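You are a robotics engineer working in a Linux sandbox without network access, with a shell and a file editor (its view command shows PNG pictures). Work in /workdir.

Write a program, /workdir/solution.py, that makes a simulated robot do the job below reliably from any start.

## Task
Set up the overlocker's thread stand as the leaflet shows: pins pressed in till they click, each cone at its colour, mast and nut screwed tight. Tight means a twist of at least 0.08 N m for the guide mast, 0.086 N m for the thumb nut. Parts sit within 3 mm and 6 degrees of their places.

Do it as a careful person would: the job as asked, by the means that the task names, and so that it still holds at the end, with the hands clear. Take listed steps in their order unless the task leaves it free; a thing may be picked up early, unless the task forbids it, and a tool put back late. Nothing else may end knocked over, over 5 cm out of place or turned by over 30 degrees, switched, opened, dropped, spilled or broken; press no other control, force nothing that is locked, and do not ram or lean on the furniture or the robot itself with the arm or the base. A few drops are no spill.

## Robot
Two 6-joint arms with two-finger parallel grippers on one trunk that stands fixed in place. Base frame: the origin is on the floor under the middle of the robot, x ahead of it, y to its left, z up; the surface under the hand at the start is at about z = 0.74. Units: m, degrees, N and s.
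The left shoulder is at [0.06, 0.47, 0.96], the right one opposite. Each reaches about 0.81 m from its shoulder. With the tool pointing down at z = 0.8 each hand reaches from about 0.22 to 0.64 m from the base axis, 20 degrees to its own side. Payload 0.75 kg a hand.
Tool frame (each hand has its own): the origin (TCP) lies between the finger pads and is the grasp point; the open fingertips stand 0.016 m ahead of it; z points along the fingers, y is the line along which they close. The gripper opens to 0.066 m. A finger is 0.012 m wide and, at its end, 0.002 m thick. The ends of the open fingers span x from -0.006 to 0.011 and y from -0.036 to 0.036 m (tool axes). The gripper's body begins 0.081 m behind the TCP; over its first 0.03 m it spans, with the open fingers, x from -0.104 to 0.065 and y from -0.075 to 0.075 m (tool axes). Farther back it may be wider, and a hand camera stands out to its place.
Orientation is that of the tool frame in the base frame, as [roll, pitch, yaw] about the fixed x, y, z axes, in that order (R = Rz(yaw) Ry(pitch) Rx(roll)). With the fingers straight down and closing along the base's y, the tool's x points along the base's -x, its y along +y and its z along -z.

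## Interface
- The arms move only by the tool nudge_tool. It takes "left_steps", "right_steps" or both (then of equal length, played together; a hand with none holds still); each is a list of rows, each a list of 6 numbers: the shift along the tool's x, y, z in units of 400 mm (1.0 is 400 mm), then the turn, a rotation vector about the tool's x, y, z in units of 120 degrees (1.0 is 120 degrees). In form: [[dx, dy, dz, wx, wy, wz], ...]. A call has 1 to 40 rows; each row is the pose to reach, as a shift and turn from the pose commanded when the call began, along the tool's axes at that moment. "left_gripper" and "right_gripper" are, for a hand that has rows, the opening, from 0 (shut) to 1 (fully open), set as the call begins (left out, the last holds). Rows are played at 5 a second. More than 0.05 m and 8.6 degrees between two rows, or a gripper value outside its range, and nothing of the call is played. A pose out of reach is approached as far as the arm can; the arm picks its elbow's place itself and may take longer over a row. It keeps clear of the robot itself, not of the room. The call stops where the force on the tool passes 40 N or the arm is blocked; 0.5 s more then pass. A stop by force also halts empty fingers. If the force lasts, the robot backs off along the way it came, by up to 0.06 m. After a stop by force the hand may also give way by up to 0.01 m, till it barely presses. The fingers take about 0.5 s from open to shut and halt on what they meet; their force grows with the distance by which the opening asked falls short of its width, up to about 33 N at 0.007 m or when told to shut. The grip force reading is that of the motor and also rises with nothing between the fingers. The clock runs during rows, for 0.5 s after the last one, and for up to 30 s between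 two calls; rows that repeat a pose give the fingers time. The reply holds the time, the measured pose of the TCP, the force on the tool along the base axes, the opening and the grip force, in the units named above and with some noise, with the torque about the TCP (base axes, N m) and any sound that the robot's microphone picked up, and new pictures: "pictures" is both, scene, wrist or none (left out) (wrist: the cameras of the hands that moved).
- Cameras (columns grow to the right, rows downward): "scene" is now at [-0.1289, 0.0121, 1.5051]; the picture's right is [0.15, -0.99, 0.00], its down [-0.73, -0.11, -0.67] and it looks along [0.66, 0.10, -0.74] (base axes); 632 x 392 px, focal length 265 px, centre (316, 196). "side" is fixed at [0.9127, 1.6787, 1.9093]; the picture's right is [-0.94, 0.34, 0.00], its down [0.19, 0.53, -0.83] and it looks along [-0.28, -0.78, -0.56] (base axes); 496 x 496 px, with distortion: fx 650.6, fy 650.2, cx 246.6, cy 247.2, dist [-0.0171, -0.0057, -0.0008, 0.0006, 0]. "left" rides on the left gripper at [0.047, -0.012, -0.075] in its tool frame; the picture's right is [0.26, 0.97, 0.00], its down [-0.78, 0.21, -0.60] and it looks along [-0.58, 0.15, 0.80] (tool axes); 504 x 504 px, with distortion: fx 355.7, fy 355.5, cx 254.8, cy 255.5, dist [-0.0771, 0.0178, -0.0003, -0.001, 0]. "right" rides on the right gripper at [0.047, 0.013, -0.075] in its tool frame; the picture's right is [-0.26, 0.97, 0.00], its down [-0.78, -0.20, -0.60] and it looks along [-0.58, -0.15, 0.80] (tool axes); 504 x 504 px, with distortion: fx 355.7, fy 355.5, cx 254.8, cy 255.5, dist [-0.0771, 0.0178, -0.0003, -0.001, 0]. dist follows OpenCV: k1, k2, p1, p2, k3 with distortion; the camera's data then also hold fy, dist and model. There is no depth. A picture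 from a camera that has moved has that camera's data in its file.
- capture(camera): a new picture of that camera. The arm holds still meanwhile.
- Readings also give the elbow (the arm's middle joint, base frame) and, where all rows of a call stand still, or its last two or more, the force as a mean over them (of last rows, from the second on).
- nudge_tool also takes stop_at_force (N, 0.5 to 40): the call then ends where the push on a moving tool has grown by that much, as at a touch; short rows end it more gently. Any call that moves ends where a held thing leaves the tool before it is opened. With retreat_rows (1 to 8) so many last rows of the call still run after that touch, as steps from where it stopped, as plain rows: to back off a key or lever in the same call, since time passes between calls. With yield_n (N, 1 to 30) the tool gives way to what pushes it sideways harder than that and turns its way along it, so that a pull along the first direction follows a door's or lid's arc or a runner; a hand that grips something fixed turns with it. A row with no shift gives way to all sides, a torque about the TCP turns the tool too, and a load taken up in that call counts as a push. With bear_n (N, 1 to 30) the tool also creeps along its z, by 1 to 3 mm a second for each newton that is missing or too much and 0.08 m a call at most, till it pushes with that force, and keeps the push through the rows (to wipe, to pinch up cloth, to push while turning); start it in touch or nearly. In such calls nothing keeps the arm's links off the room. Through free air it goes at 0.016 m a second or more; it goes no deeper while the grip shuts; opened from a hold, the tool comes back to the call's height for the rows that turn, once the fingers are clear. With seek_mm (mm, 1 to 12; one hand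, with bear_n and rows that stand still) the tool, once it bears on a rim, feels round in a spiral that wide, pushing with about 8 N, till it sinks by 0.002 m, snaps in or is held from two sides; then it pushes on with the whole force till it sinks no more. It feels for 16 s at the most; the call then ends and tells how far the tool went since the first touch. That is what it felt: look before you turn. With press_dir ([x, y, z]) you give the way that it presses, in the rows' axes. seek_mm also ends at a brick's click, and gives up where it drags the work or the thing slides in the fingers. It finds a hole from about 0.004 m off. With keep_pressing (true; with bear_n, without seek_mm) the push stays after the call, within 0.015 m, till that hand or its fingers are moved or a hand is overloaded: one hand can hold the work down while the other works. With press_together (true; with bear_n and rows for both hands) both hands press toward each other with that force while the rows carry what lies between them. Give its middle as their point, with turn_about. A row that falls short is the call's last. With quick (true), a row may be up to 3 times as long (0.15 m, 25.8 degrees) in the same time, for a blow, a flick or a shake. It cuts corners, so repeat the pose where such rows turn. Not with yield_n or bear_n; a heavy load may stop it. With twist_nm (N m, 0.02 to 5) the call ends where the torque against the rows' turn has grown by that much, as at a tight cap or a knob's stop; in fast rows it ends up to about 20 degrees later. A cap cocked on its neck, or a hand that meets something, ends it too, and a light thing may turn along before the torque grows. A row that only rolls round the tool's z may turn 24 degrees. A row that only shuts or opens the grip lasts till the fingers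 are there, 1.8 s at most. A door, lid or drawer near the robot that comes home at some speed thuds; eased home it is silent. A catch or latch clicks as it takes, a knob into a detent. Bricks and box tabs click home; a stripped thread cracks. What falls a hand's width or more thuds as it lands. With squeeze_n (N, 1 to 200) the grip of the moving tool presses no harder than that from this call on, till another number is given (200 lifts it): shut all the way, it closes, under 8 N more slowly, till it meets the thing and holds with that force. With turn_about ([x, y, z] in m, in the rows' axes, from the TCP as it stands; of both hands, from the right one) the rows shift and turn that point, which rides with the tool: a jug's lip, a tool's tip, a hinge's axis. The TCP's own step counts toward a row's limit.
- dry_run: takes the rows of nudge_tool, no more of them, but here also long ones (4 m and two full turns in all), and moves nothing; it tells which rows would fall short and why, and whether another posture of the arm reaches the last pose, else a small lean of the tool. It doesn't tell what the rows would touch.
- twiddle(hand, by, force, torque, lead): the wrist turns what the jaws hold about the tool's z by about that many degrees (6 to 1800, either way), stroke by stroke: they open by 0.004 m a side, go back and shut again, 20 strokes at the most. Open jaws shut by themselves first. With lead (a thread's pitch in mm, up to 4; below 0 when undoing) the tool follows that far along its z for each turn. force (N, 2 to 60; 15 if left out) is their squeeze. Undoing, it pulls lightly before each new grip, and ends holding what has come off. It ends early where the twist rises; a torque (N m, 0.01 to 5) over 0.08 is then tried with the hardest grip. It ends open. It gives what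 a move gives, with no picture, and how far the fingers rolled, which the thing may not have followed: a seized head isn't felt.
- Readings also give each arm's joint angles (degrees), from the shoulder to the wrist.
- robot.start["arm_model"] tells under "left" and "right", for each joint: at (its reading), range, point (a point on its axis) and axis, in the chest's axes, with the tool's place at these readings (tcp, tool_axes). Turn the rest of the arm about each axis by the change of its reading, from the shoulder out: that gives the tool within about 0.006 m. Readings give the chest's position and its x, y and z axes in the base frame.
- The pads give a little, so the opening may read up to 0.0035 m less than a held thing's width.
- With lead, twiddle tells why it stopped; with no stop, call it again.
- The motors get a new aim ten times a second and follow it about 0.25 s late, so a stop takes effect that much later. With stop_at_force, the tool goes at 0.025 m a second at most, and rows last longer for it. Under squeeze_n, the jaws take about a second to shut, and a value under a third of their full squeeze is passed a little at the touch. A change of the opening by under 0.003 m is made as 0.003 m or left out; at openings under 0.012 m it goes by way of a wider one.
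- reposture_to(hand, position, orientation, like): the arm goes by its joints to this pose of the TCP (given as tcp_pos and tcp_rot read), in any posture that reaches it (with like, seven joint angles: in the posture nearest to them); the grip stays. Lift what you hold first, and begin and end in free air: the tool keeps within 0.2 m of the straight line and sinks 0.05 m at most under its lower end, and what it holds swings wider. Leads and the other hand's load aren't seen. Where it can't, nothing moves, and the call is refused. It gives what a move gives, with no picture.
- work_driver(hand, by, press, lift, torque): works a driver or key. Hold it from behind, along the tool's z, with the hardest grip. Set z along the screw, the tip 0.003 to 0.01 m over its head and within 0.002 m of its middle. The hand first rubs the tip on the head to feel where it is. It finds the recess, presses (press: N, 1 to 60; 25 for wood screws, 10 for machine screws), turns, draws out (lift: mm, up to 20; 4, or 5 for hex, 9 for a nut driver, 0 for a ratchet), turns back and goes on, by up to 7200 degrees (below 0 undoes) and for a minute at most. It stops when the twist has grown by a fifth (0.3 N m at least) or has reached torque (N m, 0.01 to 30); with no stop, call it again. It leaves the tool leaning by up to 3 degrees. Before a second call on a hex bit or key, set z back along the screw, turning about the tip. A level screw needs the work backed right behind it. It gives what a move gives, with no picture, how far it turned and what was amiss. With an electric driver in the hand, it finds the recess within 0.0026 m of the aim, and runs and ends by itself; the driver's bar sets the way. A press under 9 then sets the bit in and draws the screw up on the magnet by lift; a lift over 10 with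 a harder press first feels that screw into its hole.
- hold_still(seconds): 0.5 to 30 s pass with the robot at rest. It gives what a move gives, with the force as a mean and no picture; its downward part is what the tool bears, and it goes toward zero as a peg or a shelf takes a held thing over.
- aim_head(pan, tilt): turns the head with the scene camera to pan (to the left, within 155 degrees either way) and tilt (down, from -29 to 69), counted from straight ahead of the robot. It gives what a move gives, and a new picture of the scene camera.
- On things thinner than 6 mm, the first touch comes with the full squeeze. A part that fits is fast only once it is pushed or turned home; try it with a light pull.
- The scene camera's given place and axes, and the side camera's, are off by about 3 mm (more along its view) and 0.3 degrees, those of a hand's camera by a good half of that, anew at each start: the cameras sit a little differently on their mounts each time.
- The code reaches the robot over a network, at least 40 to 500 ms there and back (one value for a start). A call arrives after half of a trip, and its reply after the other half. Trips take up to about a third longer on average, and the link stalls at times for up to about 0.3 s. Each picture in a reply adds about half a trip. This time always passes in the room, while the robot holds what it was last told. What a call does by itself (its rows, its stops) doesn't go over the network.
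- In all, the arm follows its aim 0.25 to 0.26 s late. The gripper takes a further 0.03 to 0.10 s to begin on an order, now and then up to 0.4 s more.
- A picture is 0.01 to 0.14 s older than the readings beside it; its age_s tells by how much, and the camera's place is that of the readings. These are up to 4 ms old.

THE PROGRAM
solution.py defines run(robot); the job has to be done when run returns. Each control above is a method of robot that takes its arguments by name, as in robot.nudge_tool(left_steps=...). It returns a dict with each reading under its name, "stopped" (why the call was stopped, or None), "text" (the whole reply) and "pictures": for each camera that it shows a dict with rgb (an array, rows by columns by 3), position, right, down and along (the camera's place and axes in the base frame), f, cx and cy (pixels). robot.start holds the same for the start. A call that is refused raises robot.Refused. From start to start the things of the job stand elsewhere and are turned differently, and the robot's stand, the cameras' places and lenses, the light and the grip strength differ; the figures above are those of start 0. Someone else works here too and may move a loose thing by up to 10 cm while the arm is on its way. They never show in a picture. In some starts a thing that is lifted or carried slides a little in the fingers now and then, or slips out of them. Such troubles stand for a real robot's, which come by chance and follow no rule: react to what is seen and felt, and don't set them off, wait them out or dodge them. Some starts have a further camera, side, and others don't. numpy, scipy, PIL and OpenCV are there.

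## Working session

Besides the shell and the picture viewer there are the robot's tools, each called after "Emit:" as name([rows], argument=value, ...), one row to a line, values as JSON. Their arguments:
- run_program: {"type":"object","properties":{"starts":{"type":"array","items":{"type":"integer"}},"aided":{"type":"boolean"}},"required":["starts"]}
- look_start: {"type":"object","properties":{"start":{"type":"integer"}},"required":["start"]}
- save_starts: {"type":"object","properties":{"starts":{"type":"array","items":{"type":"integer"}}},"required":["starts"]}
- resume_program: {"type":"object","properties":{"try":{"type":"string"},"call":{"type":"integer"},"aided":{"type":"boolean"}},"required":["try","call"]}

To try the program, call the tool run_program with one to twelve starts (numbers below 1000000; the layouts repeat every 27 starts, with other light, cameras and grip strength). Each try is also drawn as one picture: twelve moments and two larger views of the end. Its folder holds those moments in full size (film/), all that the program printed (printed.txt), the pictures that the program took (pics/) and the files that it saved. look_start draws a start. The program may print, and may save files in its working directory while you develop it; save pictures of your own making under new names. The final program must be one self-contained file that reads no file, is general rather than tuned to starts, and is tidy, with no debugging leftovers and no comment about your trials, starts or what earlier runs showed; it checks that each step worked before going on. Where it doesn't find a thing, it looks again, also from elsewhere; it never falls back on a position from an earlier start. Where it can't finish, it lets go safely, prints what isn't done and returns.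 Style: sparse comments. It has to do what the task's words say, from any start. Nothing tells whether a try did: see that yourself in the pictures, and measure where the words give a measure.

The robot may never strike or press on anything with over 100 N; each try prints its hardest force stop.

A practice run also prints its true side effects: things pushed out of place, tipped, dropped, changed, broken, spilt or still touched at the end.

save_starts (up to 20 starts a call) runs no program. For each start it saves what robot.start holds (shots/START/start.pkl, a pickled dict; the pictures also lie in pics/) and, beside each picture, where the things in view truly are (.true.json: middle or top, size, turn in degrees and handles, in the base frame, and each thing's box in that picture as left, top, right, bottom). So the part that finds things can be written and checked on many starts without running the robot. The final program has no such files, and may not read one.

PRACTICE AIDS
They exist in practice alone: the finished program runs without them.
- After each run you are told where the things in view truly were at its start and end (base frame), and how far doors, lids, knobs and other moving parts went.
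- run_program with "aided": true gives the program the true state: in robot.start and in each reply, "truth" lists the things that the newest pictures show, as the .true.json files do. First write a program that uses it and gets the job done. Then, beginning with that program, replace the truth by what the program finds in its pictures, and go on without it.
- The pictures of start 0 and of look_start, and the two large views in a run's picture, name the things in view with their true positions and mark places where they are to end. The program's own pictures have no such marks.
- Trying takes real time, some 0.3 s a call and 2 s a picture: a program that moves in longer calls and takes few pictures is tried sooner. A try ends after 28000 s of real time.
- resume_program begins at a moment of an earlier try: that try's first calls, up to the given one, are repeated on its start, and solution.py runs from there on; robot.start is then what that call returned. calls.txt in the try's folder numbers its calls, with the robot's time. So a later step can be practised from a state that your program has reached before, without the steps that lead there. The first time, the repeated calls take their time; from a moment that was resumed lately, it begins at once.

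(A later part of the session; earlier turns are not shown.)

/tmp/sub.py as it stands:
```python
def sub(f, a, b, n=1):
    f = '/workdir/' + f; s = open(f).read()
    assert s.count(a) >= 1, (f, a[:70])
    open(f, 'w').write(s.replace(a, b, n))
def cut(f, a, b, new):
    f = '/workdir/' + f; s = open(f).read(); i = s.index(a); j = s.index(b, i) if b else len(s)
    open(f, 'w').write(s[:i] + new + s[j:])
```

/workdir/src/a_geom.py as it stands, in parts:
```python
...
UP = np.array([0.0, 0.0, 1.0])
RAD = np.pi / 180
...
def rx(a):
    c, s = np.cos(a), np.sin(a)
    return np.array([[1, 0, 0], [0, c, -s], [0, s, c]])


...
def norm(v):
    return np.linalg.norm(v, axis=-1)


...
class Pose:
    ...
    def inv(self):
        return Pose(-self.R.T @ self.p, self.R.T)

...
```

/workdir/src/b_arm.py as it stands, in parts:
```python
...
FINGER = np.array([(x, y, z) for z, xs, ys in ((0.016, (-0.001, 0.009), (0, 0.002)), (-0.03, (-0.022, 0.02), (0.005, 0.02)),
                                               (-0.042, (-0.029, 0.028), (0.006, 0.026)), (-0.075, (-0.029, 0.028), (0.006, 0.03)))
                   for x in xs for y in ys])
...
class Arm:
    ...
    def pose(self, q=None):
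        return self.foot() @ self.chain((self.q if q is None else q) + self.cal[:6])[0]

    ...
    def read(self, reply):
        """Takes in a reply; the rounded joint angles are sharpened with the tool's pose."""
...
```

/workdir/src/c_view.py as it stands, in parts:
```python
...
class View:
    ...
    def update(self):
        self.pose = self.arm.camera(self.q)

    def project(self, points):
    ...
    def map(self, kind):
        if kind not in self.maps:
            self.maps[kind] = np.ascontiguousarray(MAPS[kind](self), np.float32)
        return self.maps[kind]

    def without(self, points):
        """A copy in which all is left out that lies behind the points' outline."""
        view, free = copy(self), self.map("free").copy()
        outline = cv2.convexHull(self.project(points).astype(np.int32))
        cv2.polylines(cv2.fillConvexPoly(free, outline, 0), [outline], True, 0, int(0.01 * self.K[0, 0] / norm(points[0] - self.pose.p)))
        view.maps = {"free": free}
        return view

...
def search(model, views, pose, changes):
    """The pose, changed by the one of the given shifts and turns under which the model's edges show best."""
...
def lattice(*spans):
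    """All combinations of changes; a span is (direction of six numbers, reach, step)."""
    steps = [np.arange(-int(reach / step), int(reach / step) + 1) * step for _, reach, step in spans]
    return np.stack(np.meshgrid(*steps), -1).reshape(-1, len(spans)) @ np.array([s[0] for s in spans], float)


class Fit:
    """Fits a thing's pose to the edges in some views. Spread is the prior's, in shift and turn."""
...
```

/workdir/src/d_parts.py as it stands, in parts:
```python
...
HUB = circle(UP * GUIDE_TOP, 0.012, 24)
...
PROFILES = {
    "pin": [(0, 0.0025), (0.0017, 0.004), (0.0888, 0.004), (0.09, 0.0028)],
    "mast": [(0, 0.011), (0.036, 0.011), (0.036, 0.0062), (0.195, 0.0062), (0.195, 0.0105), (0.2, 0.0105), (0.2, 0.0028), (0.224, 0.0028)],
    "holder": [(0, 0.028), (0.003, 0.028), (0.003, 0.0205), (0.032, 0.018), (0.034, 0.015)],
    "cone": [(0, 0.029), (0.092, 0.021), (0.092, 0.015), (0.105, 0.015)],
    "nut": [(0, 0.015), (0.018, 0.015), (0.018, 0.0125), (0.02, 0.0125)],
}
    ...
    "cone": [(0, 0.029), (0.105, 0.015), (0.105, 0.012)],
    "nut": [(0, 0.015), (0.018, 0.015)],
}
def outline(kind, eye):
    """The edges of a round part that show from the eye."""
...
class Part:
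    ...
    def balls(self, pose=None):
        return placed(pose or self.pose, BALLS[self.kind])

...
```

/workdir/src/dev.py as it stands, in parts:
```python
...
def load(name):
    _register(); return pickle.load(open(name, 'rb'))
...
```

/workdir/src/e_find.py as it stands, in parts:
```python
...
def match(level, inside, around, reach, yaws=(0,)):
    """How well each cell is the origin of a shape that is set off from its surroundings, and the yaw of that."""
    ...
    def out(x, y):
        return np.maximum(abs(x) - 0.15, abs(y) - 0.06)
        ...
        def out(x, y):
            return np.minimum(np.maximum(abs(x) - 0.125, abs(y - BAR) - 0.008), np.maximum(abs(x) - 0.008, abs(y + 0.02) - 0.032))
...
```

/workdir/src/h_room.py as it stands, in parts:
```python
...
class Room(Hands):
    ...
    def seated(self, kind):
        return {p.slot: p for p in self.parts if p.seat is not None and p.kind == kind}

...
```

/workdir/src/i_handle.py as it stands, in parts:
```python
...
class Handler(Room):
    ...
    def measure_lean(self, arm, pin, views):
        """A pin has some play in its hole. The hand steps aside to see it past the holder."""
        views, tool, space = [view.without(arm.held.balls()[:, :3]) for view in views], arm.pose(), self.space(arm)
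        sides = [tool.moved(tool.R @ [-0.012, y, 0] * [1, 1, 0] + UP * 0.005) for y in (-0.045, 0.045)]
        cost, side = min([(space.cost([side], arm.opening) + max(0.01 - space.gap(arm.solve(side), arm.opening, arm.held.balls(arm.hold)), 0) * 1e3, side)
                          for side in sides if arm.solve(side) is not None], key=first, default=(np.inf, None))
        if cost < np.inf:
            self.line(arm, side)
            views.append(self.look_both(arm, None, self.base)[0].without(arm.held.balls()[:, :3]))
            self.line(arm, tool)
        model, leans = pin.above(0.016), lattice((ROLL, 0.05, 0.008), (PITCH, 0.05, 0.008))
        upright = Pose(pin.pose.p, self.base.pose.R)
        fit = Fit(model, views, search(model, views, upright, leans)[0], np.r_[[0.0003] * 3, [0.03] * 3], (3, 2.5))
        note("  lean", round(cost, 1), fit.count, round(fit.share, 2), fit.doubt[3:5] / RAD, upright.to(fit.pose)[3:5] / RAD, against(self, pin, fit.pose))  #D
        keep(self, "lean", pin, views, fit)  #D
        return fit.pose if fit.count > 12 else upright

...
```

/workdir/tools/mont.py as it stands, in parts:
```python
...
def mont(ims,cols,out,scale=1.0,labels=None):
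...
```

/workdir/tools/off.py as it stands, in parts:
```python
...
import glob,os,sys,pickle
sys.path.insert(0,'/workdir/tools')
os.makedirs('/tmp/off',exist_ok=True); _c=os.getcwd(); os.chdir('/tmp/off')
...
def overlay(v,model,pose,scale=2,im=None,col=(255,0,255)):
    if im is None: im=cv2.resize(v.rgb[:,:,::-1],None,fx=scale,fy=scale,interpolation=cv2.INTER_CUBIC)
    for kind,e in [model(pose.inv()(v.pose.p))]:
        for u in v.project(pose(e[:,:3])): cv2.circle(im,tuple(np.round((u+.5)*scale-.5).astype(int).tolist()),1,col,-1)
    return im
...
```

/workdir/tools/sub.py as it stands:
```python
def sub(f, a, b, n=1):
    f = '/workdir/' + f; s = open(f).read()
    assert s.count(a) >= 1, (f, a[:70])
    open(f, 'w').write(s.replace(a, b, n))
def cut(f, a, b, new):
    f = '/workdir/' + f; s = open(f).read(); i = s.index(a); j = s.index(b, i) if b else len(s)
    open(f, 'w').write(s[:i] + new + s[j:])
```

```bash
cd /workdir && python3 - <<'EOF'
import sys; sys.path.insert(0,'/workdir/tools')
from sub import *
sub('src/d_parts.py', '"nut": [(0, 0.015), (0.018, 0.015), (0.018, 0.0125), (0.02, 0.0125)]', '"nut": [(0, 0.012), (0.004, 0.012), (0.004, 0.015), (0.018, 0.015), (0.018, 0.013), (0.02, 0.013)]')
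sub('src/d_parts.py', '"nut": [(0, 0.015), (0.018, 0.015)]', '"nut": [(0, 0.012), (0.004, 0.015), (0.018, 0.015), (0.02, 0.013)]')
sub('src/c_view.py', 'def without(self, points):', 'def without(self, points, margin):')
sub('src/c_view.py', 'int(0.01 * self.K[0, 0] / norm(points[0] - self.pose.p)))', 'int(2 * margin * self.K[0, 0] / norm(points[0] - self.pose.p)) + 1)')
sub('src/i_handle.py', 'view.without(arm.held.balls()[:, :3]) for', 'view.without(arm.held.balls()[:, :3], 0.005) for')
sub('src/i_handle.py', '[0].without(arm.held.balls()[:, :3]))', '[0].without(arm.held.balls()[:, :3], 0.005))')
EOF
cat > /tmp/ev.py <<'EOF'
import sys,re; sys.path.insert(0,'/workdir/tools')
from off import *
def entries(run,kinds):
    for d in sorted(glob.glob(f'/workdir/runs/{run}*')):
        L=open(d+'/out.txt').read().split('\n')
        for i,l in enumerate(L):
            m=re.match(r'  held \d+ \S+ \[(.*?)\] \[(.*?)\] T:(\S+),(\S+),z(\S+),tilt(\d+)',l)
            if m:
                k=int(L[i+1].split()[1]); tag,part,views,fit=load(d+'/k%03d.pkl'%k)
                if part.kind in kinds and len(views)==2:
                    mid=np.array([0,-.027,.006]) if part.kind=='guide' else UP*PROFILES[part.kind][-1][0]/2
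                    yield d,k,part,views,fit,mid,fit.pose(mid)+np.array([float(m[j]) for j in (3,4,5)])/1e3,int(m[6])
EOF
cat > /tmp/p.py <<'EOF'
exec(open('/tmp/ev.py').read())
last=None; ims=[]
for d,k,part,views,fit,mid,true,tilt in entries('039',('nut',)):
    if d!=last: J=load(d+'/ck_guide1.pkl'); last=d; n=0
    n+=1
    if n>5: continue
    mast=J.seated('mast')[0]; sag=Pose(UP*0.2008,rx(6.3*RAD))
    def model(eye):
        e=outline('mast',eye); e=e[(e[:,2]>0.2145)|((e[:,2]>0.1)&(e[:,2]<0.185))]
        hub=HUB[HUB[:,1]>-0.009]; hub=np.c_[sag(hub[:,:3]),hub[:,3:]@sag.R.T]
        e=np.vstack([e,hub]); return 'rgb',e
    tool=views[0].arm.pose(views[0].q); out=[]; V=[]
    for j,v in enumerate(views):
        v.update(); v.maps={}
        if j:
            side=np.sign((v.pose.p-tool.p)@tool.R[:,1]); v=v.without(tool((FINGER[:12]+[0,views[0].opening/2,0])*[1,side,1]),0.001)
        f=Fit(model,[v.without(part.balls()[:,:3],0.005)],mast.pose,np.r_[[.0015]*3,[.001]*3],(6,3,2.5)); out+=[f.count,round(f.share,2),((f.pose.p-mast.pose.p)*1e3).round(1)]
        if f.count>10: v.pose=mast.pose@f.pose.inv()@v.pose
        V.append(v)
    start=Pose(true-UP*.01+np.random.normal(0,.001,3))
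    g=search(part.model,V,start,lattice((X,.003,.001),(Y,.003,.001),(Z,.004,.001)))[0]
    f=Fit(part.model,V,g,np.r_[[.003]*3,[.05]*3],(4,3,2.5))
    print(d[-7:],k,*out,'|',f.count,round(f.share,2),((true-f.pose(mid))*1e3).round(1),tilt,round(f.pose.lean/RAD,1))
    if n==1:
        for v in V:
            im=overlay(v,part.model,f.pose,2); im=overlay(v,model,mast.pose,2,im,(0,255,0)); im[cv2.resize(v.map('free'),None,fx=2,fy=2)<.5]//=2
            c=np.clip(v.project(mast.pose(UP*.235)).round().astype(int),82,422)*2; ims.append(im[c[1]-164:c[1]+164,c[0]-164:c[0]+164][::-1,::-1])
mont(ims,4,'/workdir/v/a.png',1)
EOF
python3 /tmp/p.py
```

```text
_start0 71 15 0.44 [-0.   1.6  0.1] 21 0.6 [0.1 0.6 0.6] | 52 0.63 [ 0.4  0.4 -0. ] 1 0.6
_start0 72 3 0.1 [-0.   0.6  0. ] 26 0.76 [0.1 0.7 0.8] | 56 0.67 [-1.  -0.8  0.8] 6 2.7
_start0 73 0 0.0 [ 0. -0. -0.] 26 0.76 [0.3 0.4 0.7] | 33 0.38 [ 0.6 -0.2  0.6] 19 0.9
_start0 74 0 0.0 [0. 0. 0.] 22 0.65 [0.1 0.3 0.4] | 31 0.38 [ 0.9 -0.2 -1.5] 18 0.6
_start0 75 0 0.0 [ 0. -0. -0.] 22 0.65 [0.1 0.2 0.2] | 39 0.47 [-2.  -0.1 -0.3] 10 0.6
start13 64 0 0.0 [0. 0. 0.] 21 0.66 [0.3 0.  0. ] | 67 0.76 [-0.3 -0.6  0.8] 1 1.1
start13 65 9 0.56 [ 0.4 -0.2 -0. ] 20 0.62 [0.5 0.2 0. ] | 70 0.78 [ 0.2 -0.1  0.5] 2 2.0
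start13 66 9 0.45 [ 0.6  0.3 -0.1] 22 0.71 [ 0.4 -0.1  0.1] | 50 0.57 [-0.1 -1.   0.7] 10 1.2
start13 67 0 0.0 [0. 0. 0.] 27 0.87 [0.4 0.  0.1] | 54 0.68 [-0.1  0.4  0.1] 4 1.4
start13 68 0 0.0 [0. 0. 0.] 22 0.71 [0.4 0.  0.1] | 45 0.58 [-0.2 -0.1  0.3] 7 0.4
start22 81 28 0.46 [1.2 0.4 0.2] 30 0.81 [-0.3 -0.   0.5] | 48 0.57 [0.9 0.5 1. ] 3 1.4
start22 82 16 0.25 [0.5 0.1 0.1] 25 0.68 [-0.3 -0.3  0.6] | 33 0.39 [0.6 0.3 1.4] 9 0.3
start22 83 14 0.26 [ 0.4 -0.1  0.2] 22 0.59 [-0.6 -0.3  0.7] | 43 0.52 [-0.2  0.  -0.2] 7 1.6
start22 84 19 0.3 [ 0.7  0.4 -0. ] 21 0.57 [-0.  -0.4  0.7] | 36 0.48 [-0.1  0.6  1.3] 9 0.3
start22 85 17 0.4 [ 0.1  0.8 -0.1] 22 0.59 [-0.3 -0.5  0.8] | 35 0.44 [-1.4  0.6  2.2] 10 0.5
_start9 70 36 0.67 [0.3 0.2 0.5] 34 0.79 [-0.   0.5  0.8] | 43 0.67 [0.1 0.6 0.8] 1 0.3
_start9 71 28 0.76 [0.3 0.  0.2] 35 0.81 [0.2 0.3 0.6] | 37 0.54 [0.1 0.1 0.1] 7 1.2
_start9 72 24 0.55 [0.1 0.3 0.3] 35 0.81 [-0.2  0.4  0.7] | 33 0.52 [0.5 0.5 0.7] 4 0.6
_start9 73 32 0.8 [0.2 0.3 0.3] 39 0.91 [-0.1  0.5  1. ] | 34 0.54 [ 0.5 -0.2  1.1] 4 0.2
_start9 74 26 0.79 [0.3 0.  0.5] 37 0.86 [-0.2  0.6  1. ] | 32 0.47 [0.5 0.7 0.5] 11 1.0
```

View /workdir/v/a.png

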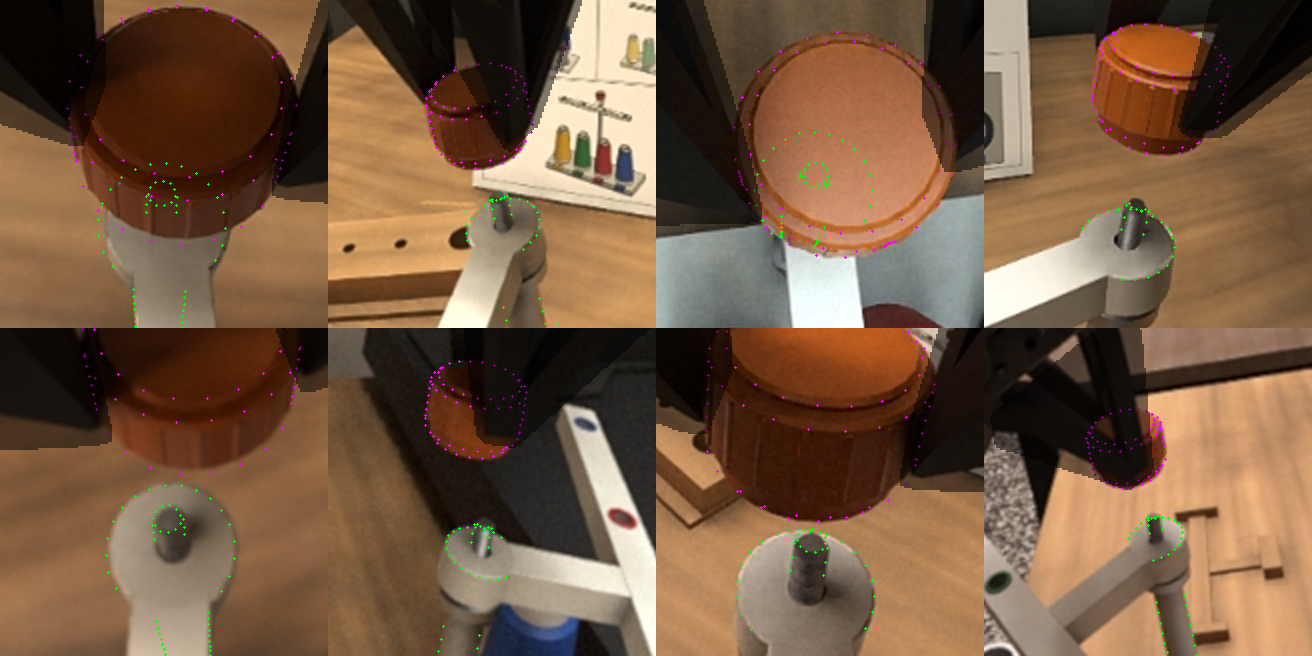

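```bash
cd /workdir && wc -l src/*.py && cat src/a_geom.py src/b_arm.py
```

```text
  118 src/a_geom.py
  199 src/b_arm.py
  217 src/c_view.py
  118 src/d_parts.py
   72 src/dev.py
  167 src/e_find.py
  175 src/f_plan.py
   96 src/g_hands.py
  261 src/h_room.py
  241 src/i_handle.py
  205 src/j_job.py
 1869 total
"""Sets up an overlocker's thread stand in the leaflet's order, with two arms and their hand cameras."""
from collections import Counter, namedtuple
from copy import copy
from functools import partial
from itertools import product

import cv2
import numpy as np
from scipy.spatial import ConvexHull
from scipy.spatial.transform import Rotation

TABLE = 0.74
UP = np.array([0.0, 0.0, 1.0])
RAD = np.pi / 180


class Trouble(Exception):
    """A step did not work."""


# ---------------------------------------------------------------- geometry

def rx(a):
    c, s = np.cos(a), np.sin(a)
    return np.array([[1, 0, 0], [0, c, -s], [0, s, c]])


def ry(a):
    c, s = np.cos(a), np.sin(a)
    return np.array([[c, 0, s], [0, 1, 0], [-s, 0, c]])


def rz(a):
    c, s = np.cos(a), np.sin(a)
    return np.array([[c, -s, 0], [s, c, 0], [0, 0, 1]])


def turn(w):
    return cv2.Rodrigues(np.asarray(w, float))[0]


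def turn_of(R):
    return Rotation.from_matrix(R).as_rotvec()


def cross(a, b):
    a, b = np.asarray(a), np.asarray(b)
    return a[..., [1, 2, 0]] * b[..., [2, 0, 1]] - a[..., [2, 0, 1]] * b[..., [1, 2, 0]]


def norm(v):
    return np.linalg.norm(v, axis=-1)


def unit(v):
    v = np.asarray(v, float)
    return v / (norm(v)[..., None] + 1e-12)


def first(option):
    return option[0]


def wrap(a):
    return (a + np.pi) % (2 * np.pi) - np.pi


class Pose:
    def __init__(self, p=(0, 0, 0), R=None):
        self.p = np.array(p, float)
        self.R = np.eye(3) if R is None else R

    def __matmul__(self, other):
        return Pose(self.p + self.R @ other.p, self.R @ other.R)

    def __call__(self, points):
        return np.asarray(points, float) @ self.R.T + self.p

    def inv(self):
        return Pose(-self.R.T @ self.p, self.R.T)

    def moved(self, shift, w=None):
        return Pose(self.p + shift, self.R if w is None else turn(w) @ self.R)

    def to(self, other):
        """Shift and turn, in the outer axes, that lead to the other pose."""
        return np.r_[other.p - self.p, turn_of(other.R @ self.R.T)]

    def toward(self, other, share):
        d = self.to(other) * share
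        return self.moved(d[:3], d[3:])

    @property
    def axis(self):
        return self.R[:, 2]

    @property
    def yaw(self):
        return np.arctan2(self.R[1, 0], self.R[0, 0])

    @property
    def lean(self):
        return np.arccos(np.clip(self.R[2, 2], -1, 1))


def placed(pose, balls):
    return np.c_[pose(balls[:, :3]), balls[:, 3]]


def flat(x, y, yaw=0.0, z=TABLE):
    return Pose((x, y, z), rz(yaw))


def tool_axes(heading, tilt, roll=0.0):
    """Fingers down, raised by tilt toward the heading; at roll 0 the camera is on the lower side."""
    return rz(heading) @ ry(-tilt) @ np.diag([-1.0, 1.0, -1.0]) @ rz(roll)


# ---------------------------------------------------------------- arms

UPPER_ARM = np.array([0.05955, 0.0, 0.3])
FOREARM = 0.3
WRIST = 0.2
FLANGE = np.array([[0.0, 0, 1], [0, 1, 0], [-1, 0, 0]])
JOINT_LOW = np.array([-120, -70, 24, -150, -95, -170]) * RAD
JOINT_HIGH = np.array([120, 68, 160, 150, 118, 170]) * RAD
OPEN = 0.066
PAD = np.array([0.004, 0.0, 0.0135])
# Corners of a finger, with y counted from its tip; then the hand's body as boxes.
FINGER = np.array([(x, y, z) for z, xs, ys in ((0.016, (-0.001, 0.009), (0, 0.002)), (-0.03, (-0.022, 0.02), (0.005, 0.02)),
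                                               (-0.042, (-0.029, 0.028), (0.006, 0.026)), (-0.075, (-0.029, 0.028), (0.006, 0.03)))
                   for x in xs for y in ys])
BODY = np.array([[(-0.024, -0.075, -0.1), (0.024, 0.075, -0.072)], [(0.02, -0.028, -0.1), (0.066, 0.028, -0.066)],
                 [(-0.116, -0.028, -0.14), (-0.02, 0.028, -0.092)], [(-0.04, -0.032, -0.23), (0.03, 0.032, -0.09)]])
STIFFNESS = np.array([170, 120, 330, 80, 110, 12])
# Each joint's sag and dead band: a fixed part, and a part per metre of the hand's lever.
SAG = np.array([[0, -0.25, 0.29, 0, 0, 0], [0, 3.34, 0.29, 5.6, 3.4, 0]]) * RAD
FRICTION = np.array([[0.1, 0.28, 0.42, 0.13, 0.23, 0.19], [0, 1.72, 0, 0, 0, 0]]) * RAD
# Calibration of an arm: joint offsets, then shift and turn of the camera, then of the arm's foot.
CAL_SPREAD = np.r_[np.array([0.5, 0.5, 0.6, 1.8, 1.8, 1.8]) * RAD,
                   [0.002] * 3, [0.2 * RAD] * 3, [0.002] * 3, [0.3 * RAD] * 3]


class Arm:
    """Kinematics of one arm. Joint angles are always as read; poses are true ones unless called read."""

    def __init__(self, name, start):
        self.name = name
        self.side = 1 if name == "left" else -1
        self.shoulder = np.array(start["arm_model"][name]["point"][1]) + start["chest position"]
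        self.shoulder = self.shoulder.round(3)
        self.cal = np.zeros(18)
        self.read(start)
        self.aim = self.chain(self.q)[0]
        self.mount = self.aim.inv() @ camera_pose(start["pictures"][name])
        self.bias, self.way, self.unsure = np.zeros((2, 6)), np.zeros(6), True
        self.held = self.hold = None
        self.wood = np.array([0.26, -0.36])

    def chain(self, q):
        """Nominal tool pose, and the joints' places and axes."""
        s = self.side
        R1 = rz(-s * q[0])
        R2 = R1 @ ry(q[1])
        R3 = R2 @ ry(q[2] - np.pi / 2)
        R4 = R3 @ rx(-s * q[3])
        R5 = R4 @ ry(q[4])
        R6 = R5 @ rx(-s * q[5])
        elbow = self.shoulder + R2 @ UPPER_ARM
        wrist = elbow + R3[:, 0] * FOREARM
        places = np.array([self.shoulder, self.shoulder, elbow, wrist, wrist, wrist])
        axes = np.array([-s * UP, R1[:, 1], R1[:, 1], -s * R3[:, 0], R4[:, 1], -s * R5[:, 0]])
        return Pose(wrist + R6[:, 0] * WRIST, R6 @ FLANGE), places, axes

    def jacobian(self, q, point):
        _, places, axes = self.chain(q)
        return np.hstack([cross(axes, point - places), axes]).T

    def foot(self):
        return Pose(self.shoulder + self.cal[12:15], turn(self.cal[15:])) @ Pose(-self.shoulder)

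    def pose(self, q=None):
        return self.foot() @ self.chain((self.q if q is None else q) + self.cal[:6])[0]

    def lens(self):
        return self.mount.moved(self.cal[6:9], self.cal[9:12])

    def camera(self, q=None):
        return self.pose(q) @ self.lens()

    def camera_jacobian(self, q):
        tool = self.pose(q)
        p = tool(self.lens().p)
        J = np.zeros((6, 18))
        J[:, :6] = self.jacobian(q + self.cal[:6], p)
        J[:3, 6:9] = J[3:, 9:12] = tool.R
        J[:3, 12:15] = J[3:, 15:] = np.eye(3)
        J[:3, 15:] = cross(np.eye(3), p - self.shoulder).T
        return J

    def solve(self, pose, near=None):
        """Joint angles that put the tool at the pose, or None."""
        pose = self.foot().inv() @ pose
        d = pose.p - pose.axis * WRIST - self.shoulder
        heading, out, far, upper = np.arctan2(d[1], d[0]), np.hypot(d[0], d[1]), norm(d), norm(UPPER_ARM)
        c = (upper ** 2 + far ** 2 - FOREARM ** 2) / (2 * upper * far)
        if c >= 1:
            return None
        q1 = np.pi / 2 - np.arctan2(d[2], out) - np.arccos(c) - np.arctan2(UPPER_ARM[0], UPPER_ARM[2])
        elbow = ry(q1) @ UPPER_ARM
        dip = np.arctan2(elbow[2] - d[2], out - elbow[0])
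        M = (rz(heading) @ ry(dip)).T @ pose.R @ FLANGE.T
        q3, q4, q5 = np.arctan2(M[1, 0], -M[2, 0]), np.arccos(np.clip(M[0, 0], -1, 1)), np.arctan2(M[0, 1], M[0, 2])
        s = self.side
        q = np.array([-s * heading, q1, dip + np.pi / 2 - q1, -s * q3, q4, -s * q5]) - self.cal[:6]
        if near is not None:
            q[[3, 5]] = near[[3, 5]] + wrap(q[[3, 5]] - near[[3, 5]])
        return q if (q > JOINT_LOW).all() and (q < JOINT_HIGH).all() else None

    def read(self, reply):
        """Takes in a reply; the rounded joint angles are sharpened with the tool's pose."""
        n = self.name
        q = np.delete(reply[n + "_joint angles"], 2) * RAD
        told = Pose(reply[n + "_tcp_pos"], Rotation.from_euler("xyz", reply[n + "_tcp_rot"], degrees=True).as_matrix())
        weight = np.r_[[3.5] * 3, [0.8] * 3]
        J = self.jacobian(q, told.p) * weight[:, None]
        self.q = q + np.linalg.solve(J.T @ J + np.eye(6), J.T @ (self.chain(q)[0].to(told) * weight))
        self.opening = reply[n + "_opening"]
        self.force = np.array(reply[n + "_contact_force"])

    def heading(self, point):
        return np.arctan2(point[1] - self.shoulder[1], point[0] - self.shoulder[0])

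    def aimed(self, point, heading, tilt, distance, roll=0.0, above=0.0):
        """Tool pose from which the camera sees the point at that distance, just clear of the fingertips."""
        R = tool_axes(heading, tilt, roll)
        sight = unit(np.array([0.0, 0.0, 0.016]) - self.mount.p + [0.03 + above, self.mount.p[1] * 0.6, 0])
        return Pose(point - R @ (self.mount.p + sight * distance), R)

    def line(self, goal, step=0.02, q=None):
        """Joint angles along a straight line to the goal, or None."""
        q = self.q if q is None else q
        start = self.pose(q)
        d = start.to(goal)
        n = int(max(norm(d[:3]) / step, norm(d[3:]) / (5 * RAD))) + 1
        path = []
        for k in range(1, n + 1):
            nxt = self.solve(start.toward(goal, k / n), q)
            if nxt is None or np.abs(nxt - q).max() > 25 * RAD:
                return None
            path.append(q := nxt)
        return path

    def sweep(self, goal, q=None, step=0.035):
        """Joint angles along a straight line in joint space, easing in and out."""
        q = self.q if q is None else q
        places = np.array([self.chain(q + (goal - q) * k / 4)[0].p for k in range(5)])
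        n = int(max(norm(np.diff(places, axis=0)).sum() / step, np.abs(goal - q).max() / (6.5 * RAD))) + 1
        if n > 2:
            share = np.cumsum(np.r_[0.5, np.ones(n - 1), 0.5]) / n
        else:
            share = np.arange(1, n + 1) / n
        return [q + (goal - q) * s for s in share]

    def lag(self, q, way):
        """How far the joints rest from their command, having last moved the given way."""
        load = -self.jacobian(q, self.chain(q)[0]([0, 0, -0.1]))[2]
        sag = SAG[0] + SAG[1] * load + self.bias[0]
        return sag - way * (FRICTION[0] + FRICTION[1] * np.abs(load) + self.bias[1])

    def give(self, q, force):
        """How far the joints must be led for the tool to push with this force."""
        return force @ self.jacobian(q, self.chain(q)[0].p)[:3] / STIFFNESS

    def lead(self, path):
        """Commands for a path, and which joints it moves."""
        steps = np.diff(np.vstack([self.q, path]), axis=0)
        moved = np.abs(steps).sum(0) > 0.04 * RAD
        commands = []
        for q, step in zip(path, steps):
            self.way = np.where(moved & (np.abs(step) > 1e-5), np.sign(step), self.way)
            commands.append(q - self.lag(q, self.way))
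        return commands, moved

    def learn(self, goal, moved):
        """Corrects the lag by where the joints came to rest."""
        miss = np.clip(self.q - goal, -1.5 * RAD, 1.5 * RAD) * moved
        self.bias[0] += miss * (1 if self.unsure else 0.4)
        self.bias[1] = np.clip(self.bias[1] - (0 if self.unsure else 0.1) * miss * self.way, -0.1 * RAD, 0.4 * RAD)
        self.unsure = False

    def lose_aim(self):
        """After a stop the robot takes the measured pose for the commanded one."""
        self.aim, self.unsure = self.chain(self.q)[0], True
        self.bias[0] = 0

    def rows(self, commands):
        """Rows for nudge_tool, with steps put in where two commands lie too far apart."""
        poses, last = [], self.aim
        for q in commands:
            pose = self.chain(q)[0]
            d = last.to(pose)
            n = int(max(norm(d[:3]) / 0.049, norm(d[3:]) / (8.4 * RAD))) + 1
            poses += [last.toward(pose, k / n) for k in range(1, n + 1)]
            last = pose
        return poses

    def steps(self, poses):
        rows = [self.aim.inv() @ pose for pose in poses]
        return [np.r_[r.p / 0.4, turn_of(r.R) / (120 * RAD)].tolist() for r in rows]


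def camera_pose(picture):
    u, _, v = np.linalg.svd(np.array([picture["right"], picture["down"], picture["along"]]).T)
    return Pose(picture["position"], u @ v)
```

```bash
cd /workdir && cat src/c_view.py src/d_parts.py
```

```text
# ---------------------------------------------------------------- pictures

class View:
    """A picture, with the pose of its camera worked out from the arm's current calibration."""

    def __init__(self, picture, arm=None):
        self.rgb = picture["rgb"]
        self.K = np.array([[picture["f"], 0, picture["cx"]], [0, picture.get("fy", picture["f"]), picture["cy"]], [0, 0, 1]])
        self.dist = np.array(picture.get("dist", np.zeros(5)), float)
        self.arm = arm
        self.pose = camera_pose(picture)
        self.maps = {}
        if arm:
            self.q, self.opening = arm.q.copy(), arm.opening
            self.update()

    def update(self):
        self.pose = self.arm.camera(self.q)

    def project(self, points):
        c = (np.asarray(points, float) - self.pose.p) @ self.pose.R
        xy = np.clip(c[..., :2] / np.maximum(c[..., 2:], 1e-3), -1.5, 1.5)
        x, y = xy[..., 0], xy[..., 1]
        r2 = x * x + y * y
        k1, k2, p1, p2, k3 = self.dist
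        g = 1 + r2 * (k1 + r2 * (k2 + r2 * k3))
        u = x * g + 2 * p1 * x * y + p2 * (r2 + 2 * x * x)
        v = y * g + p1 * (r2 + 2 * y * y) + 2 * p2 * x * y
        return np.stack([self.K[0, 0] * u + self.K[0, 2], self.K[1, 1] * v + self.K[1, 2]], -1)

    def rays(self, pixels):
        pixels = np.asarray(pixels, float)
        xy = cv2.undistortPoints(pixels.reshape(-1, 1, 2), self.K, self.dist).reshape(pixels.shape)
        return unit(np.concatenate([xy, np.ones_like(xy[..., :1])], -1) @ self.pose.R.T)

    def on_level(self, pixels, z):
        d = self.rays(pixels)
        return self.pose.p + d * ((z - self.pose.p[2]) / np.minimum(d[..., 2], -1e-3))[..., None]

    def map(self, kind):
        if kind not in self.maps:
            self.maps[kind] = np.ascontiguousarray(MAPS[kind](self), np.float32)
        return self.maps[kind]

    def without(self, points, margin):
        """A copy in which all is left out that lies behind the points' outline."""
        view, free = copy(self), self.map("free").copy()
        outline = cv2.convexHull(self.project(points).astype(np.int32))
        cv2.polylines(cv2.fillConvexPoly(free, outline, 0), [outline], True, 0, int(2 * margin * self.K[0, 0] / norm(points[0] - self.pose.p)) + 1)
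        view.maps = {"free": free}
        return view

    def sample(self, kind, pixels):
        grid = pixels.reshape(-1, 2).astype(np.float32)
        n = len(grid)
        grid = np.resize(grid, (n // 1024 + 1, 1024, 2))
        image = self.map(kind)
        out = cv2.remap(image, grid, None, cv2.INTER_LINEAR, borderValue=0)
        return out.reshape(grid.shape[0] * 1024, -1)[:n].reshape(pixels.shape[:-1] + image.shape[2:])


def free_map(view):
    """1 where the picture is not covered by the hand's own fingers."""
    free = np.ones(view.rgb.shape[:2], np.uint8)
    tool = view.arm.pose(view.q)
    for side in (1, -1):
        outline = view.project(tool((FINGER[:12] + [0, view.opening / 2, 0]) * [1, side, 1]))
        border, foot = len(free) * (0.5 + 0.6 * side), view.project(tool([0.02, side * (view.opening / 2 + 0.005), -0.06]))
        outline = np.vstack([outline, foot, [border, outline[8:, 1].min()], [border, 2 * len(free)]])
        cv2.fillConvexPoly(free, cv2.convexHull(outline.round().astype(np.int32)), 0)
    return cv2.erode(free, np.ones((7, 7), np.uint8), borderValue=0)


def table_tones(view):
    pixels = view.project(GRID[35:120:3, 45:-45:3] + UP * TABLE)
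    return view.sample("log", pixels)[view.sample("free", pixels) > 0.9]


def tint_of(tones):
    return tones[..., [0, 2]] - tones[..., 1:2]


def tone_map(view):
    """Redness, blueness and brightness of each pixel against the table's wood."""
    tones = table_tones(view)
    wood = tones[norm(tint_of(tones) - view.arm.wood) < 0.07, 1]
    level = np.median(wood) if len(wood) > 20 else 4.9
    return np.dstack([tint_of(view.map("log")) - view.arm.wood, view.map("log")[..., 1] - level])


def colour_map(name):
    low, high = np.array(TONES[name], np.float32).T
    return lambda view: np.clip(np.minimum(view.map("tone") - low, high - view.map("tone")).min(2) * 15 + 0.5, 0, 1)


def grain_map(view):
    """The direction of edges as a doubled angle, longer the clearer the edge."""
    dx, dy = (cv2.Sobel(view.map("log"), cv2.CV_32F, *d, scale=0.125) for d in ((1, 0), (0, 1)))
    xx, xy, yy = (dx * dx).sum(2), (dx * dy).sum(2), (dy * dy).sum(2)
    return np.dstack([xx - yy, 2 * xy]) * (view.map("free") / (xx + yy + 0.005))[..., None]


TONES = {
    "yellow": ((-0.3, 0.28), (-5, -0.6), (-1.2, 1)), "green": ((-3, -0.6), (-1, 0.05), (-1.8, 1)),
    "red": ((0.62, 3), (-0.1, 1), (-3, 0.3)), "blue": ((-2, -0.3), (0.58, 2), (-2, 0.5)),
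    "nut": ((0.16, 0.6), (-1, 0.03), (-0.7, 0.6)), "holder": ((-0.32, 0.02), (0.08, 0.45), (-3, -0.3)),
    "plastic": ((-0.38, -0.12), (0.17, 0.48), (0.05, 2)), "wood": ((-0.07, 0.08), (-0.14, 0.1), (-0.8, 0.8)),
}
MAPS = {
    "free": free_map,
    "rgb": lambda v: cv2.GaussianBlur(v.rgb.astype(np.float32), (0, 0), 0.6),
    "log": lambda v: np.log(v.map("rgb") + 4),
    "white": lambda v: cv2.GaussianBlur(255 * (v.rgb.min(2) / 200) ** 1.6, (0, 0), 0.6),
    "tone": tone_map,
    "grain": lambda v: cv2.GaussianBlur(grain_map(v), (0, 0), 0.8),
    "busy": lambda v: norm(v.map("grain")) > 0.5,
    **{name: colour_map(name) for name in TONES},
}
CELL = 0.004
GRID = np.stack(np.meshgrid(np.arange(0.14, 0.84, CELL), np.arange(-0.68, 0.68, CELL), 0, indexing="ij"), -1)[:, :, 0]


def segment(a, b, n):
    """Points and tangents of an edge. Seen from the camera, the thing lies to the tangent's left."""
    a, b = np.array(a, float), np.array(b, float)
    return np.hstack([a + ((np.arange(n) + 0.5) / n)[:, None] * (b - a), np.tile(unit(b - a), (n, 1))])


def circle(centre, radius, n, way=1):
    a = (np.arange(n) + 0.5) * 2 * np.pi / n
    out = np.c_[np.cos(a), np.sin(a), np.zeros(n)]
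    return np.hstack([centre + radius * out, way * cross(UP, out)])


def find_edges(view, kind, pose, edges, reach):
    """Looks across each edge of a model for the step in the map: pixels, inward normals, strengths."""
    points = pose(edges[:, :3])
    u = view.project(points)
    t = unit(view.project(points + edges[:, 3:] @ pose.R.T * 1e-4) - u)
    n = np.c_[t[:, 1], -t[:, 0]]
    s = np.arange(-reach - 1, reach + 1.1, 0.5)
    line = u[:, None] + s[:, None] * n[:, None]
    level = sum(view.sample(kind, line + k * t[:, None]) for k in (-1, 0, 1)) / 3
    free = view.sample("free", line) > 0.99
    step, s = level[:, 4:] - level[:, :-4], s[2:-2]
    step = (norm(step) if step.ndim == 3 else step) * (free[:, 4:] & free[:, :-4])
    peak = (step[:, 1:-1] >= step[:, :-2]) & (step[:, 1:-1] > step[:, 2:]) & (step[:, :-2] * step[:, 2:] != 0)
    k = np.argmax(peak * step[:, 1:-1] * np.exp(-0.8 * (s[1:-1] / reach) ** 2), 1) + 1
    i = np.arange(len(k))
    a, b, c = step[i, k - 1], step[i, k], step[i, k + 1]
    offset = s[k] + 0.5 * np.clip(0.5 * (a - c) / np.minimum(a - 2 * b + c, -1e-6), -1, 1)
    ground = level[i, k + 2]
    ground = (norm(ground) if ground.ndim == 2 else np.abs(ground)) + 15
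    return u + n * offset[:, None], n, np.maximum(b, 0) * peak[i, k - 1] / ground, free[:, len(s) // 2 + 2]


def search(model, views, pose, changes):
    """The pose, changed by the one of the given shifts and turns under which the model's edges show best."""
    score, count = 0, 1
    for view in views:
        edges = model(pose.inv()(view.pose.p))[1]
        edges = edges[::len(edges) // 100 + 1]
        points = pose(edges[:, :3])
        t = unit(view.project(points + edges[:, 3:] @ pose.R.T * 1e-4) - view.project(points))
        across = np.c_[t[:, 1] ** 2 - t[:, 0] ** 2, -2 * t[:, 0] * t[:, 1]]
        pixels = view.project(points + changes[:, None, :3] + cross(changes[:, None, 3:], points - pose.p))
        score = score + (view.sample("grain", pixels) * across).sum((1, 2))
        count += view.sample("free", pixels).sum(1).max()
    best = changes[np.argmax(score)]
    return pose.moved(best[:3], best[3:]), np.max(score) / count


def lattice(*spans):
    """All combinations of changes; a span is (direction of six numbers, reach, step)."""
    steps = [np.arange(-int(reach / step), int(reach / step) + 1) * step for _, reach, step in spans]
    return np.stack(np.meshgrid(*steps), -1).reshape(-1, len(spans)) @ np.array([s[0] for s in spans], float)


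class Fit:
    """Fits a thing's pose to the edges in some views. Spread is the prior's, in shift and turn."""

    def __init__(self, model, views, pose, spread, reaches=(8, 4, 2.5), faint=0.06):
        prior, spread = pose, np.maximum(spread, 1e-6)
        for reach in reaches:
            found = []
            for view in views:
                kind, edges = model(pose.inv()(view.pose.p))
                pixels, normals, strength, shown = find_edges(view, kind, pose, edges, reach)
                found.append((view, edges[shown, :3], pixels[shown], normals[shown], strength[shown]))
            trust = np.concatenate([np.clip(f[4] / faint - 1, 0, 1) for f in found])
            for scale in (reach / 2, reach / 3, reach / 4, reach / 5):
                miss, J = self.misses(found, pose)
                scale = max(scale, 0.6)
                w = trust / (1 + (miss / scale) ** 2) ** 2
                self.info = J.T @ (J * w[:, None])
                pull = (2 * scale / spread) ** 2
                d = np.linalg.solve(self.info + np.diag(pull), pull * pose.to(prior) - J.T @ (w * miss))
                pose = pose.moved(d[:3], d[3:])
        miss = self.misses(found, pose)[0]
        good = (np.abs(miss) < 1) & (trust > 0.3)
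        self.pose, self.count, self.share = pose, int(good.sum()), good.sum() / max(len(good), 1)
        self.rms = np.sqrt((miss[good] ** 2).sum() / max(self.count, 1))
        self.doubt = np.sqrt(np.diag(np.linalg.inv(self.info + np.diag(1 / spread ** 2))))

    @staticmethod
    def misses(found, pose):
        misses, rows = [], []
        for view, local, pixels, normals, _ in found:
            points = pose(local)
            u = view.project(points[None] + np.vstack([np.zeros(3), np.eye(3) * 1e-5])[:, None])
            along = (u * normals).sum(-1)
            slope = (along[1:] - along[0]).T / 1e-5
            misses.append(along[0] - (pixels * normals).sum(-1))
            rows.append(np.hstack([slope, cross(points - pose.p, slope)]))
        return np.concatenate(misses), np.vstack(rows)


# ---------------------------------------------------------------- the parts, each with its origin under its middle

COLOURS = ("yellow", "green", "red", "blue")
BASE_TOP = 0.018
HOLES = np.array([[x, -0.016, BASE_TOP] for x in (-0.108, -0.036, 0.036, 0.108)])
STUD = np.array([0.0, 0.042, BASE_TOP])


def base_edges(inner):
    z = BASE_TOP
    edges = [segment((0.15, -0.06, z), (0.15, 0.06, z), 24), segment((0.15, 0.06, z), (-0.15, 0.06, z), 56),
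             segment((-0.15, 0.06, z), (-0.15, -0.06, z), 24)]
    for a, b in np.r_[-0.15, np.c_[HOLES[:, 0] - 0.016, HOLES[:, 0] + 0.016].ravel(), 0.15].reshape(-1, 2):
        edges.append(segment((a + 0.002, -0.06, z), (b - 0.002, -0.06, z), 7))
    for hole in HOLES if inner else ():
        a, b = hole[0] - 0.016, hole[0] + 0.016
        edges += [circle(hole, 0.0043, 14, -1), segment((a, -0.059, z), (a, -0.049, z), 4),
                  segment((a + 0.001, -0.048, z), (b - 0.001, -0.048, z), 8), segment((b, -0.049, z), (b, -0.059, z), 4)]
    return np.vstack(edges)


BASE_RIM, BASE_EDGES = base_edges(False), base_edges(True)


def base_rim(eye):
    return "white", BASE_RIM


def base_model(eye):
    return "white", BASE_EDGES


BAR = -0.058
GUIDE_TOP = 0.012
GUIDE_CORNERS = [(0.007, -0.011), (0.007, BAR + 0.008), (0.125, BAR + 0.008), (0.125, BAR - 0.008)]
GUIDE_CORNERS += [(-x, y) for x, y in GUIDE_CORNERS[::-1]]
HUB = circle(UP * GUIDE_TOP, 0.012, 24)
GUIDE_EDGES = np.vstack([segment((*b, GUIDE_TOP), (*a, GUIDE_TOP), int(norm(np.subtract(a, b)) / 0.005) + 2)
                         for a, b in zip(GUIDE_CORNERS, GUIDE_CORNERS[1:])]
                        + [HUB[HUB[:, 1] > -0.009], circle(UP * GUIDE_TOP, 0.0033, 12, -1)])

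# The round parts: height and radius along the side, and the rims that show.
PROFILES = {
    "pin": [(0, 0.0025), (0.0017, 0.004), (0.0888, 0.004), (0.09, 0.0028)],
    "mast": [(0, 0.011), (0.036, 0.011), (0.036, 0.0062), (0.195, 0.0062), (0.195, 0.0105), (0.2, 0.0105), (0.2, 0.0028), (0.224, 0.0028)],
    "holder": [(0, 0.028), (0.003, 0.028), (0.003, 0.0205), (0.032, 0.018), (0.034, 0.015)],
    "cone": [(0, 0.029), (0.092, 0.021), (0.092, 0.015), (0.105, 0.015)],
    "nut": [(0, 0.012), (0.004, 0.012), (0.004, 0.015), (0.018, 0.015), (0.018, 0.013), (0.02, 0.013)],
}
RIMS = {
    "pin": [(0.0017, 0.004), (0.0892, 0.0036)],
    "mast": [(0, 0.011), (0.036, 0.011), (0.195, 0.0105), (0.2, 0.0105), (0.2235, 0.0024)],
    "holder": [(0, 0.028), (0.003, 0.028), (0.034, 0.0044)],
    "cone": [(0, 0.029), (0.105, 0.015), (0.105, 0.012)],
    "nut": [(0, 0.012), (0.004, 0.015), (0.018, 0.015), (0.02, 0.013)],
}


def outline(kind, eye):
    """The edges of a round part that show from the eye."""
    profile = np.array(PROFILES[kind])
    edges = [circle(UP * z, r, int(10 + r * 800)) for z, r in RIMS[kind]]
    for (z0, r0), (z1, r1) in zip(profile, profile[1:]):
        if z1 - z0 > 0.01:
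            c = (r0 + (r1 - r0) * (eye[2] - z0) / (z1 - z0)) / (np.hypot(eye[0], eye[1]) + 1e-6)
            for side in (1, -1) if abs(c) < 1 else ():
                out = rz(np.arctan2(eye[1], eye[0]) + side * np.arccos(c))[:, 0]
                edges.append(segment(out * r0 + UP * z0, out * r1 + UP * z1, int(4 + (z1 - z0) / 0.006)))
    edges = np.vstack(edges)
    ray = edges[:, None, :3] + unit(eye - edges[:, :3])[:, None] * np.geomspace(0.0007, 0.15, 30)[:, None]
    inside = norm(ray[..., :2]) < np.interp(ray[..., 2], *profile.T, left=0, right=0) - 0.0002
    return edges[~inside.any(1)]


def balls_of(kind):
    """Balls (place, radius) that fill a part."""
    if kind == "base":
        return np.array([(x, y, 0.009, 0.01) for x in np.linspace(-0.142, 0.142, 21) for y in np.linspace(-0.052, 0.052, 9)]
                        + [(*STUD[:2], 0.028, 0.004)])
    if kind == "guide":
        return np.array([(x, BAR, 0.006, 0.009) for x in np.linspace(-0.118, 0.118, 21)]
                        + [(0, y, 0.006, 0.009) for y in np.linspace(-0.048, 0.004, 6)])
    z, r = np.array(PROFILES[kind]).T
    if r.max() < 0.012:
        heights = np.linspace(0.004, z[-1] - 0.002, int(z[-1] / 0.006))
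        return np.c_[heights[:, None] * UP, np.interp(heights, z, r)]
    rings = [circle(UP * h, np.interp(h - 0.003, z, r) - 0.003, 12)[:, :3] for h in np.linspace(0.004, z[-1] - 0.003, int(z[-1] / 0.012) + 2)]
    return np.c_[np.vstack(rings), np.full(12 * len(rings), 0.004)]


BALLS = {kind: balls_of(kind) for kind in ("base", "guide", *PROFILES)}


class Part:
    def __init__(self, kind, pose, colour=None):
        self.kind, self.pose, self.colour = kind, pose, colour
        self.seat = self.slot = None
        self.fast = False

    def __str__(self):
        return f"{self.colour} {self.kind}" if self.colour else self.kind

    def balls(self, pose=None):
        return placed(pose or self.pose, BALLS[self.kind])

    def model(self, eye):
        if self.kind in ("base", "guide"):
            return "white", BASE_EDGES if self.kind == "base" else GUIDE_EDGES
        return "rgb", outline(self.kind, eye)

    def above(self, height):
        """The model with only its edges above a height."""
        def model(eye):
            kind, edges = self.model(eye)
            return kind, edges[edges[:, 2] >= height]
        return model
```

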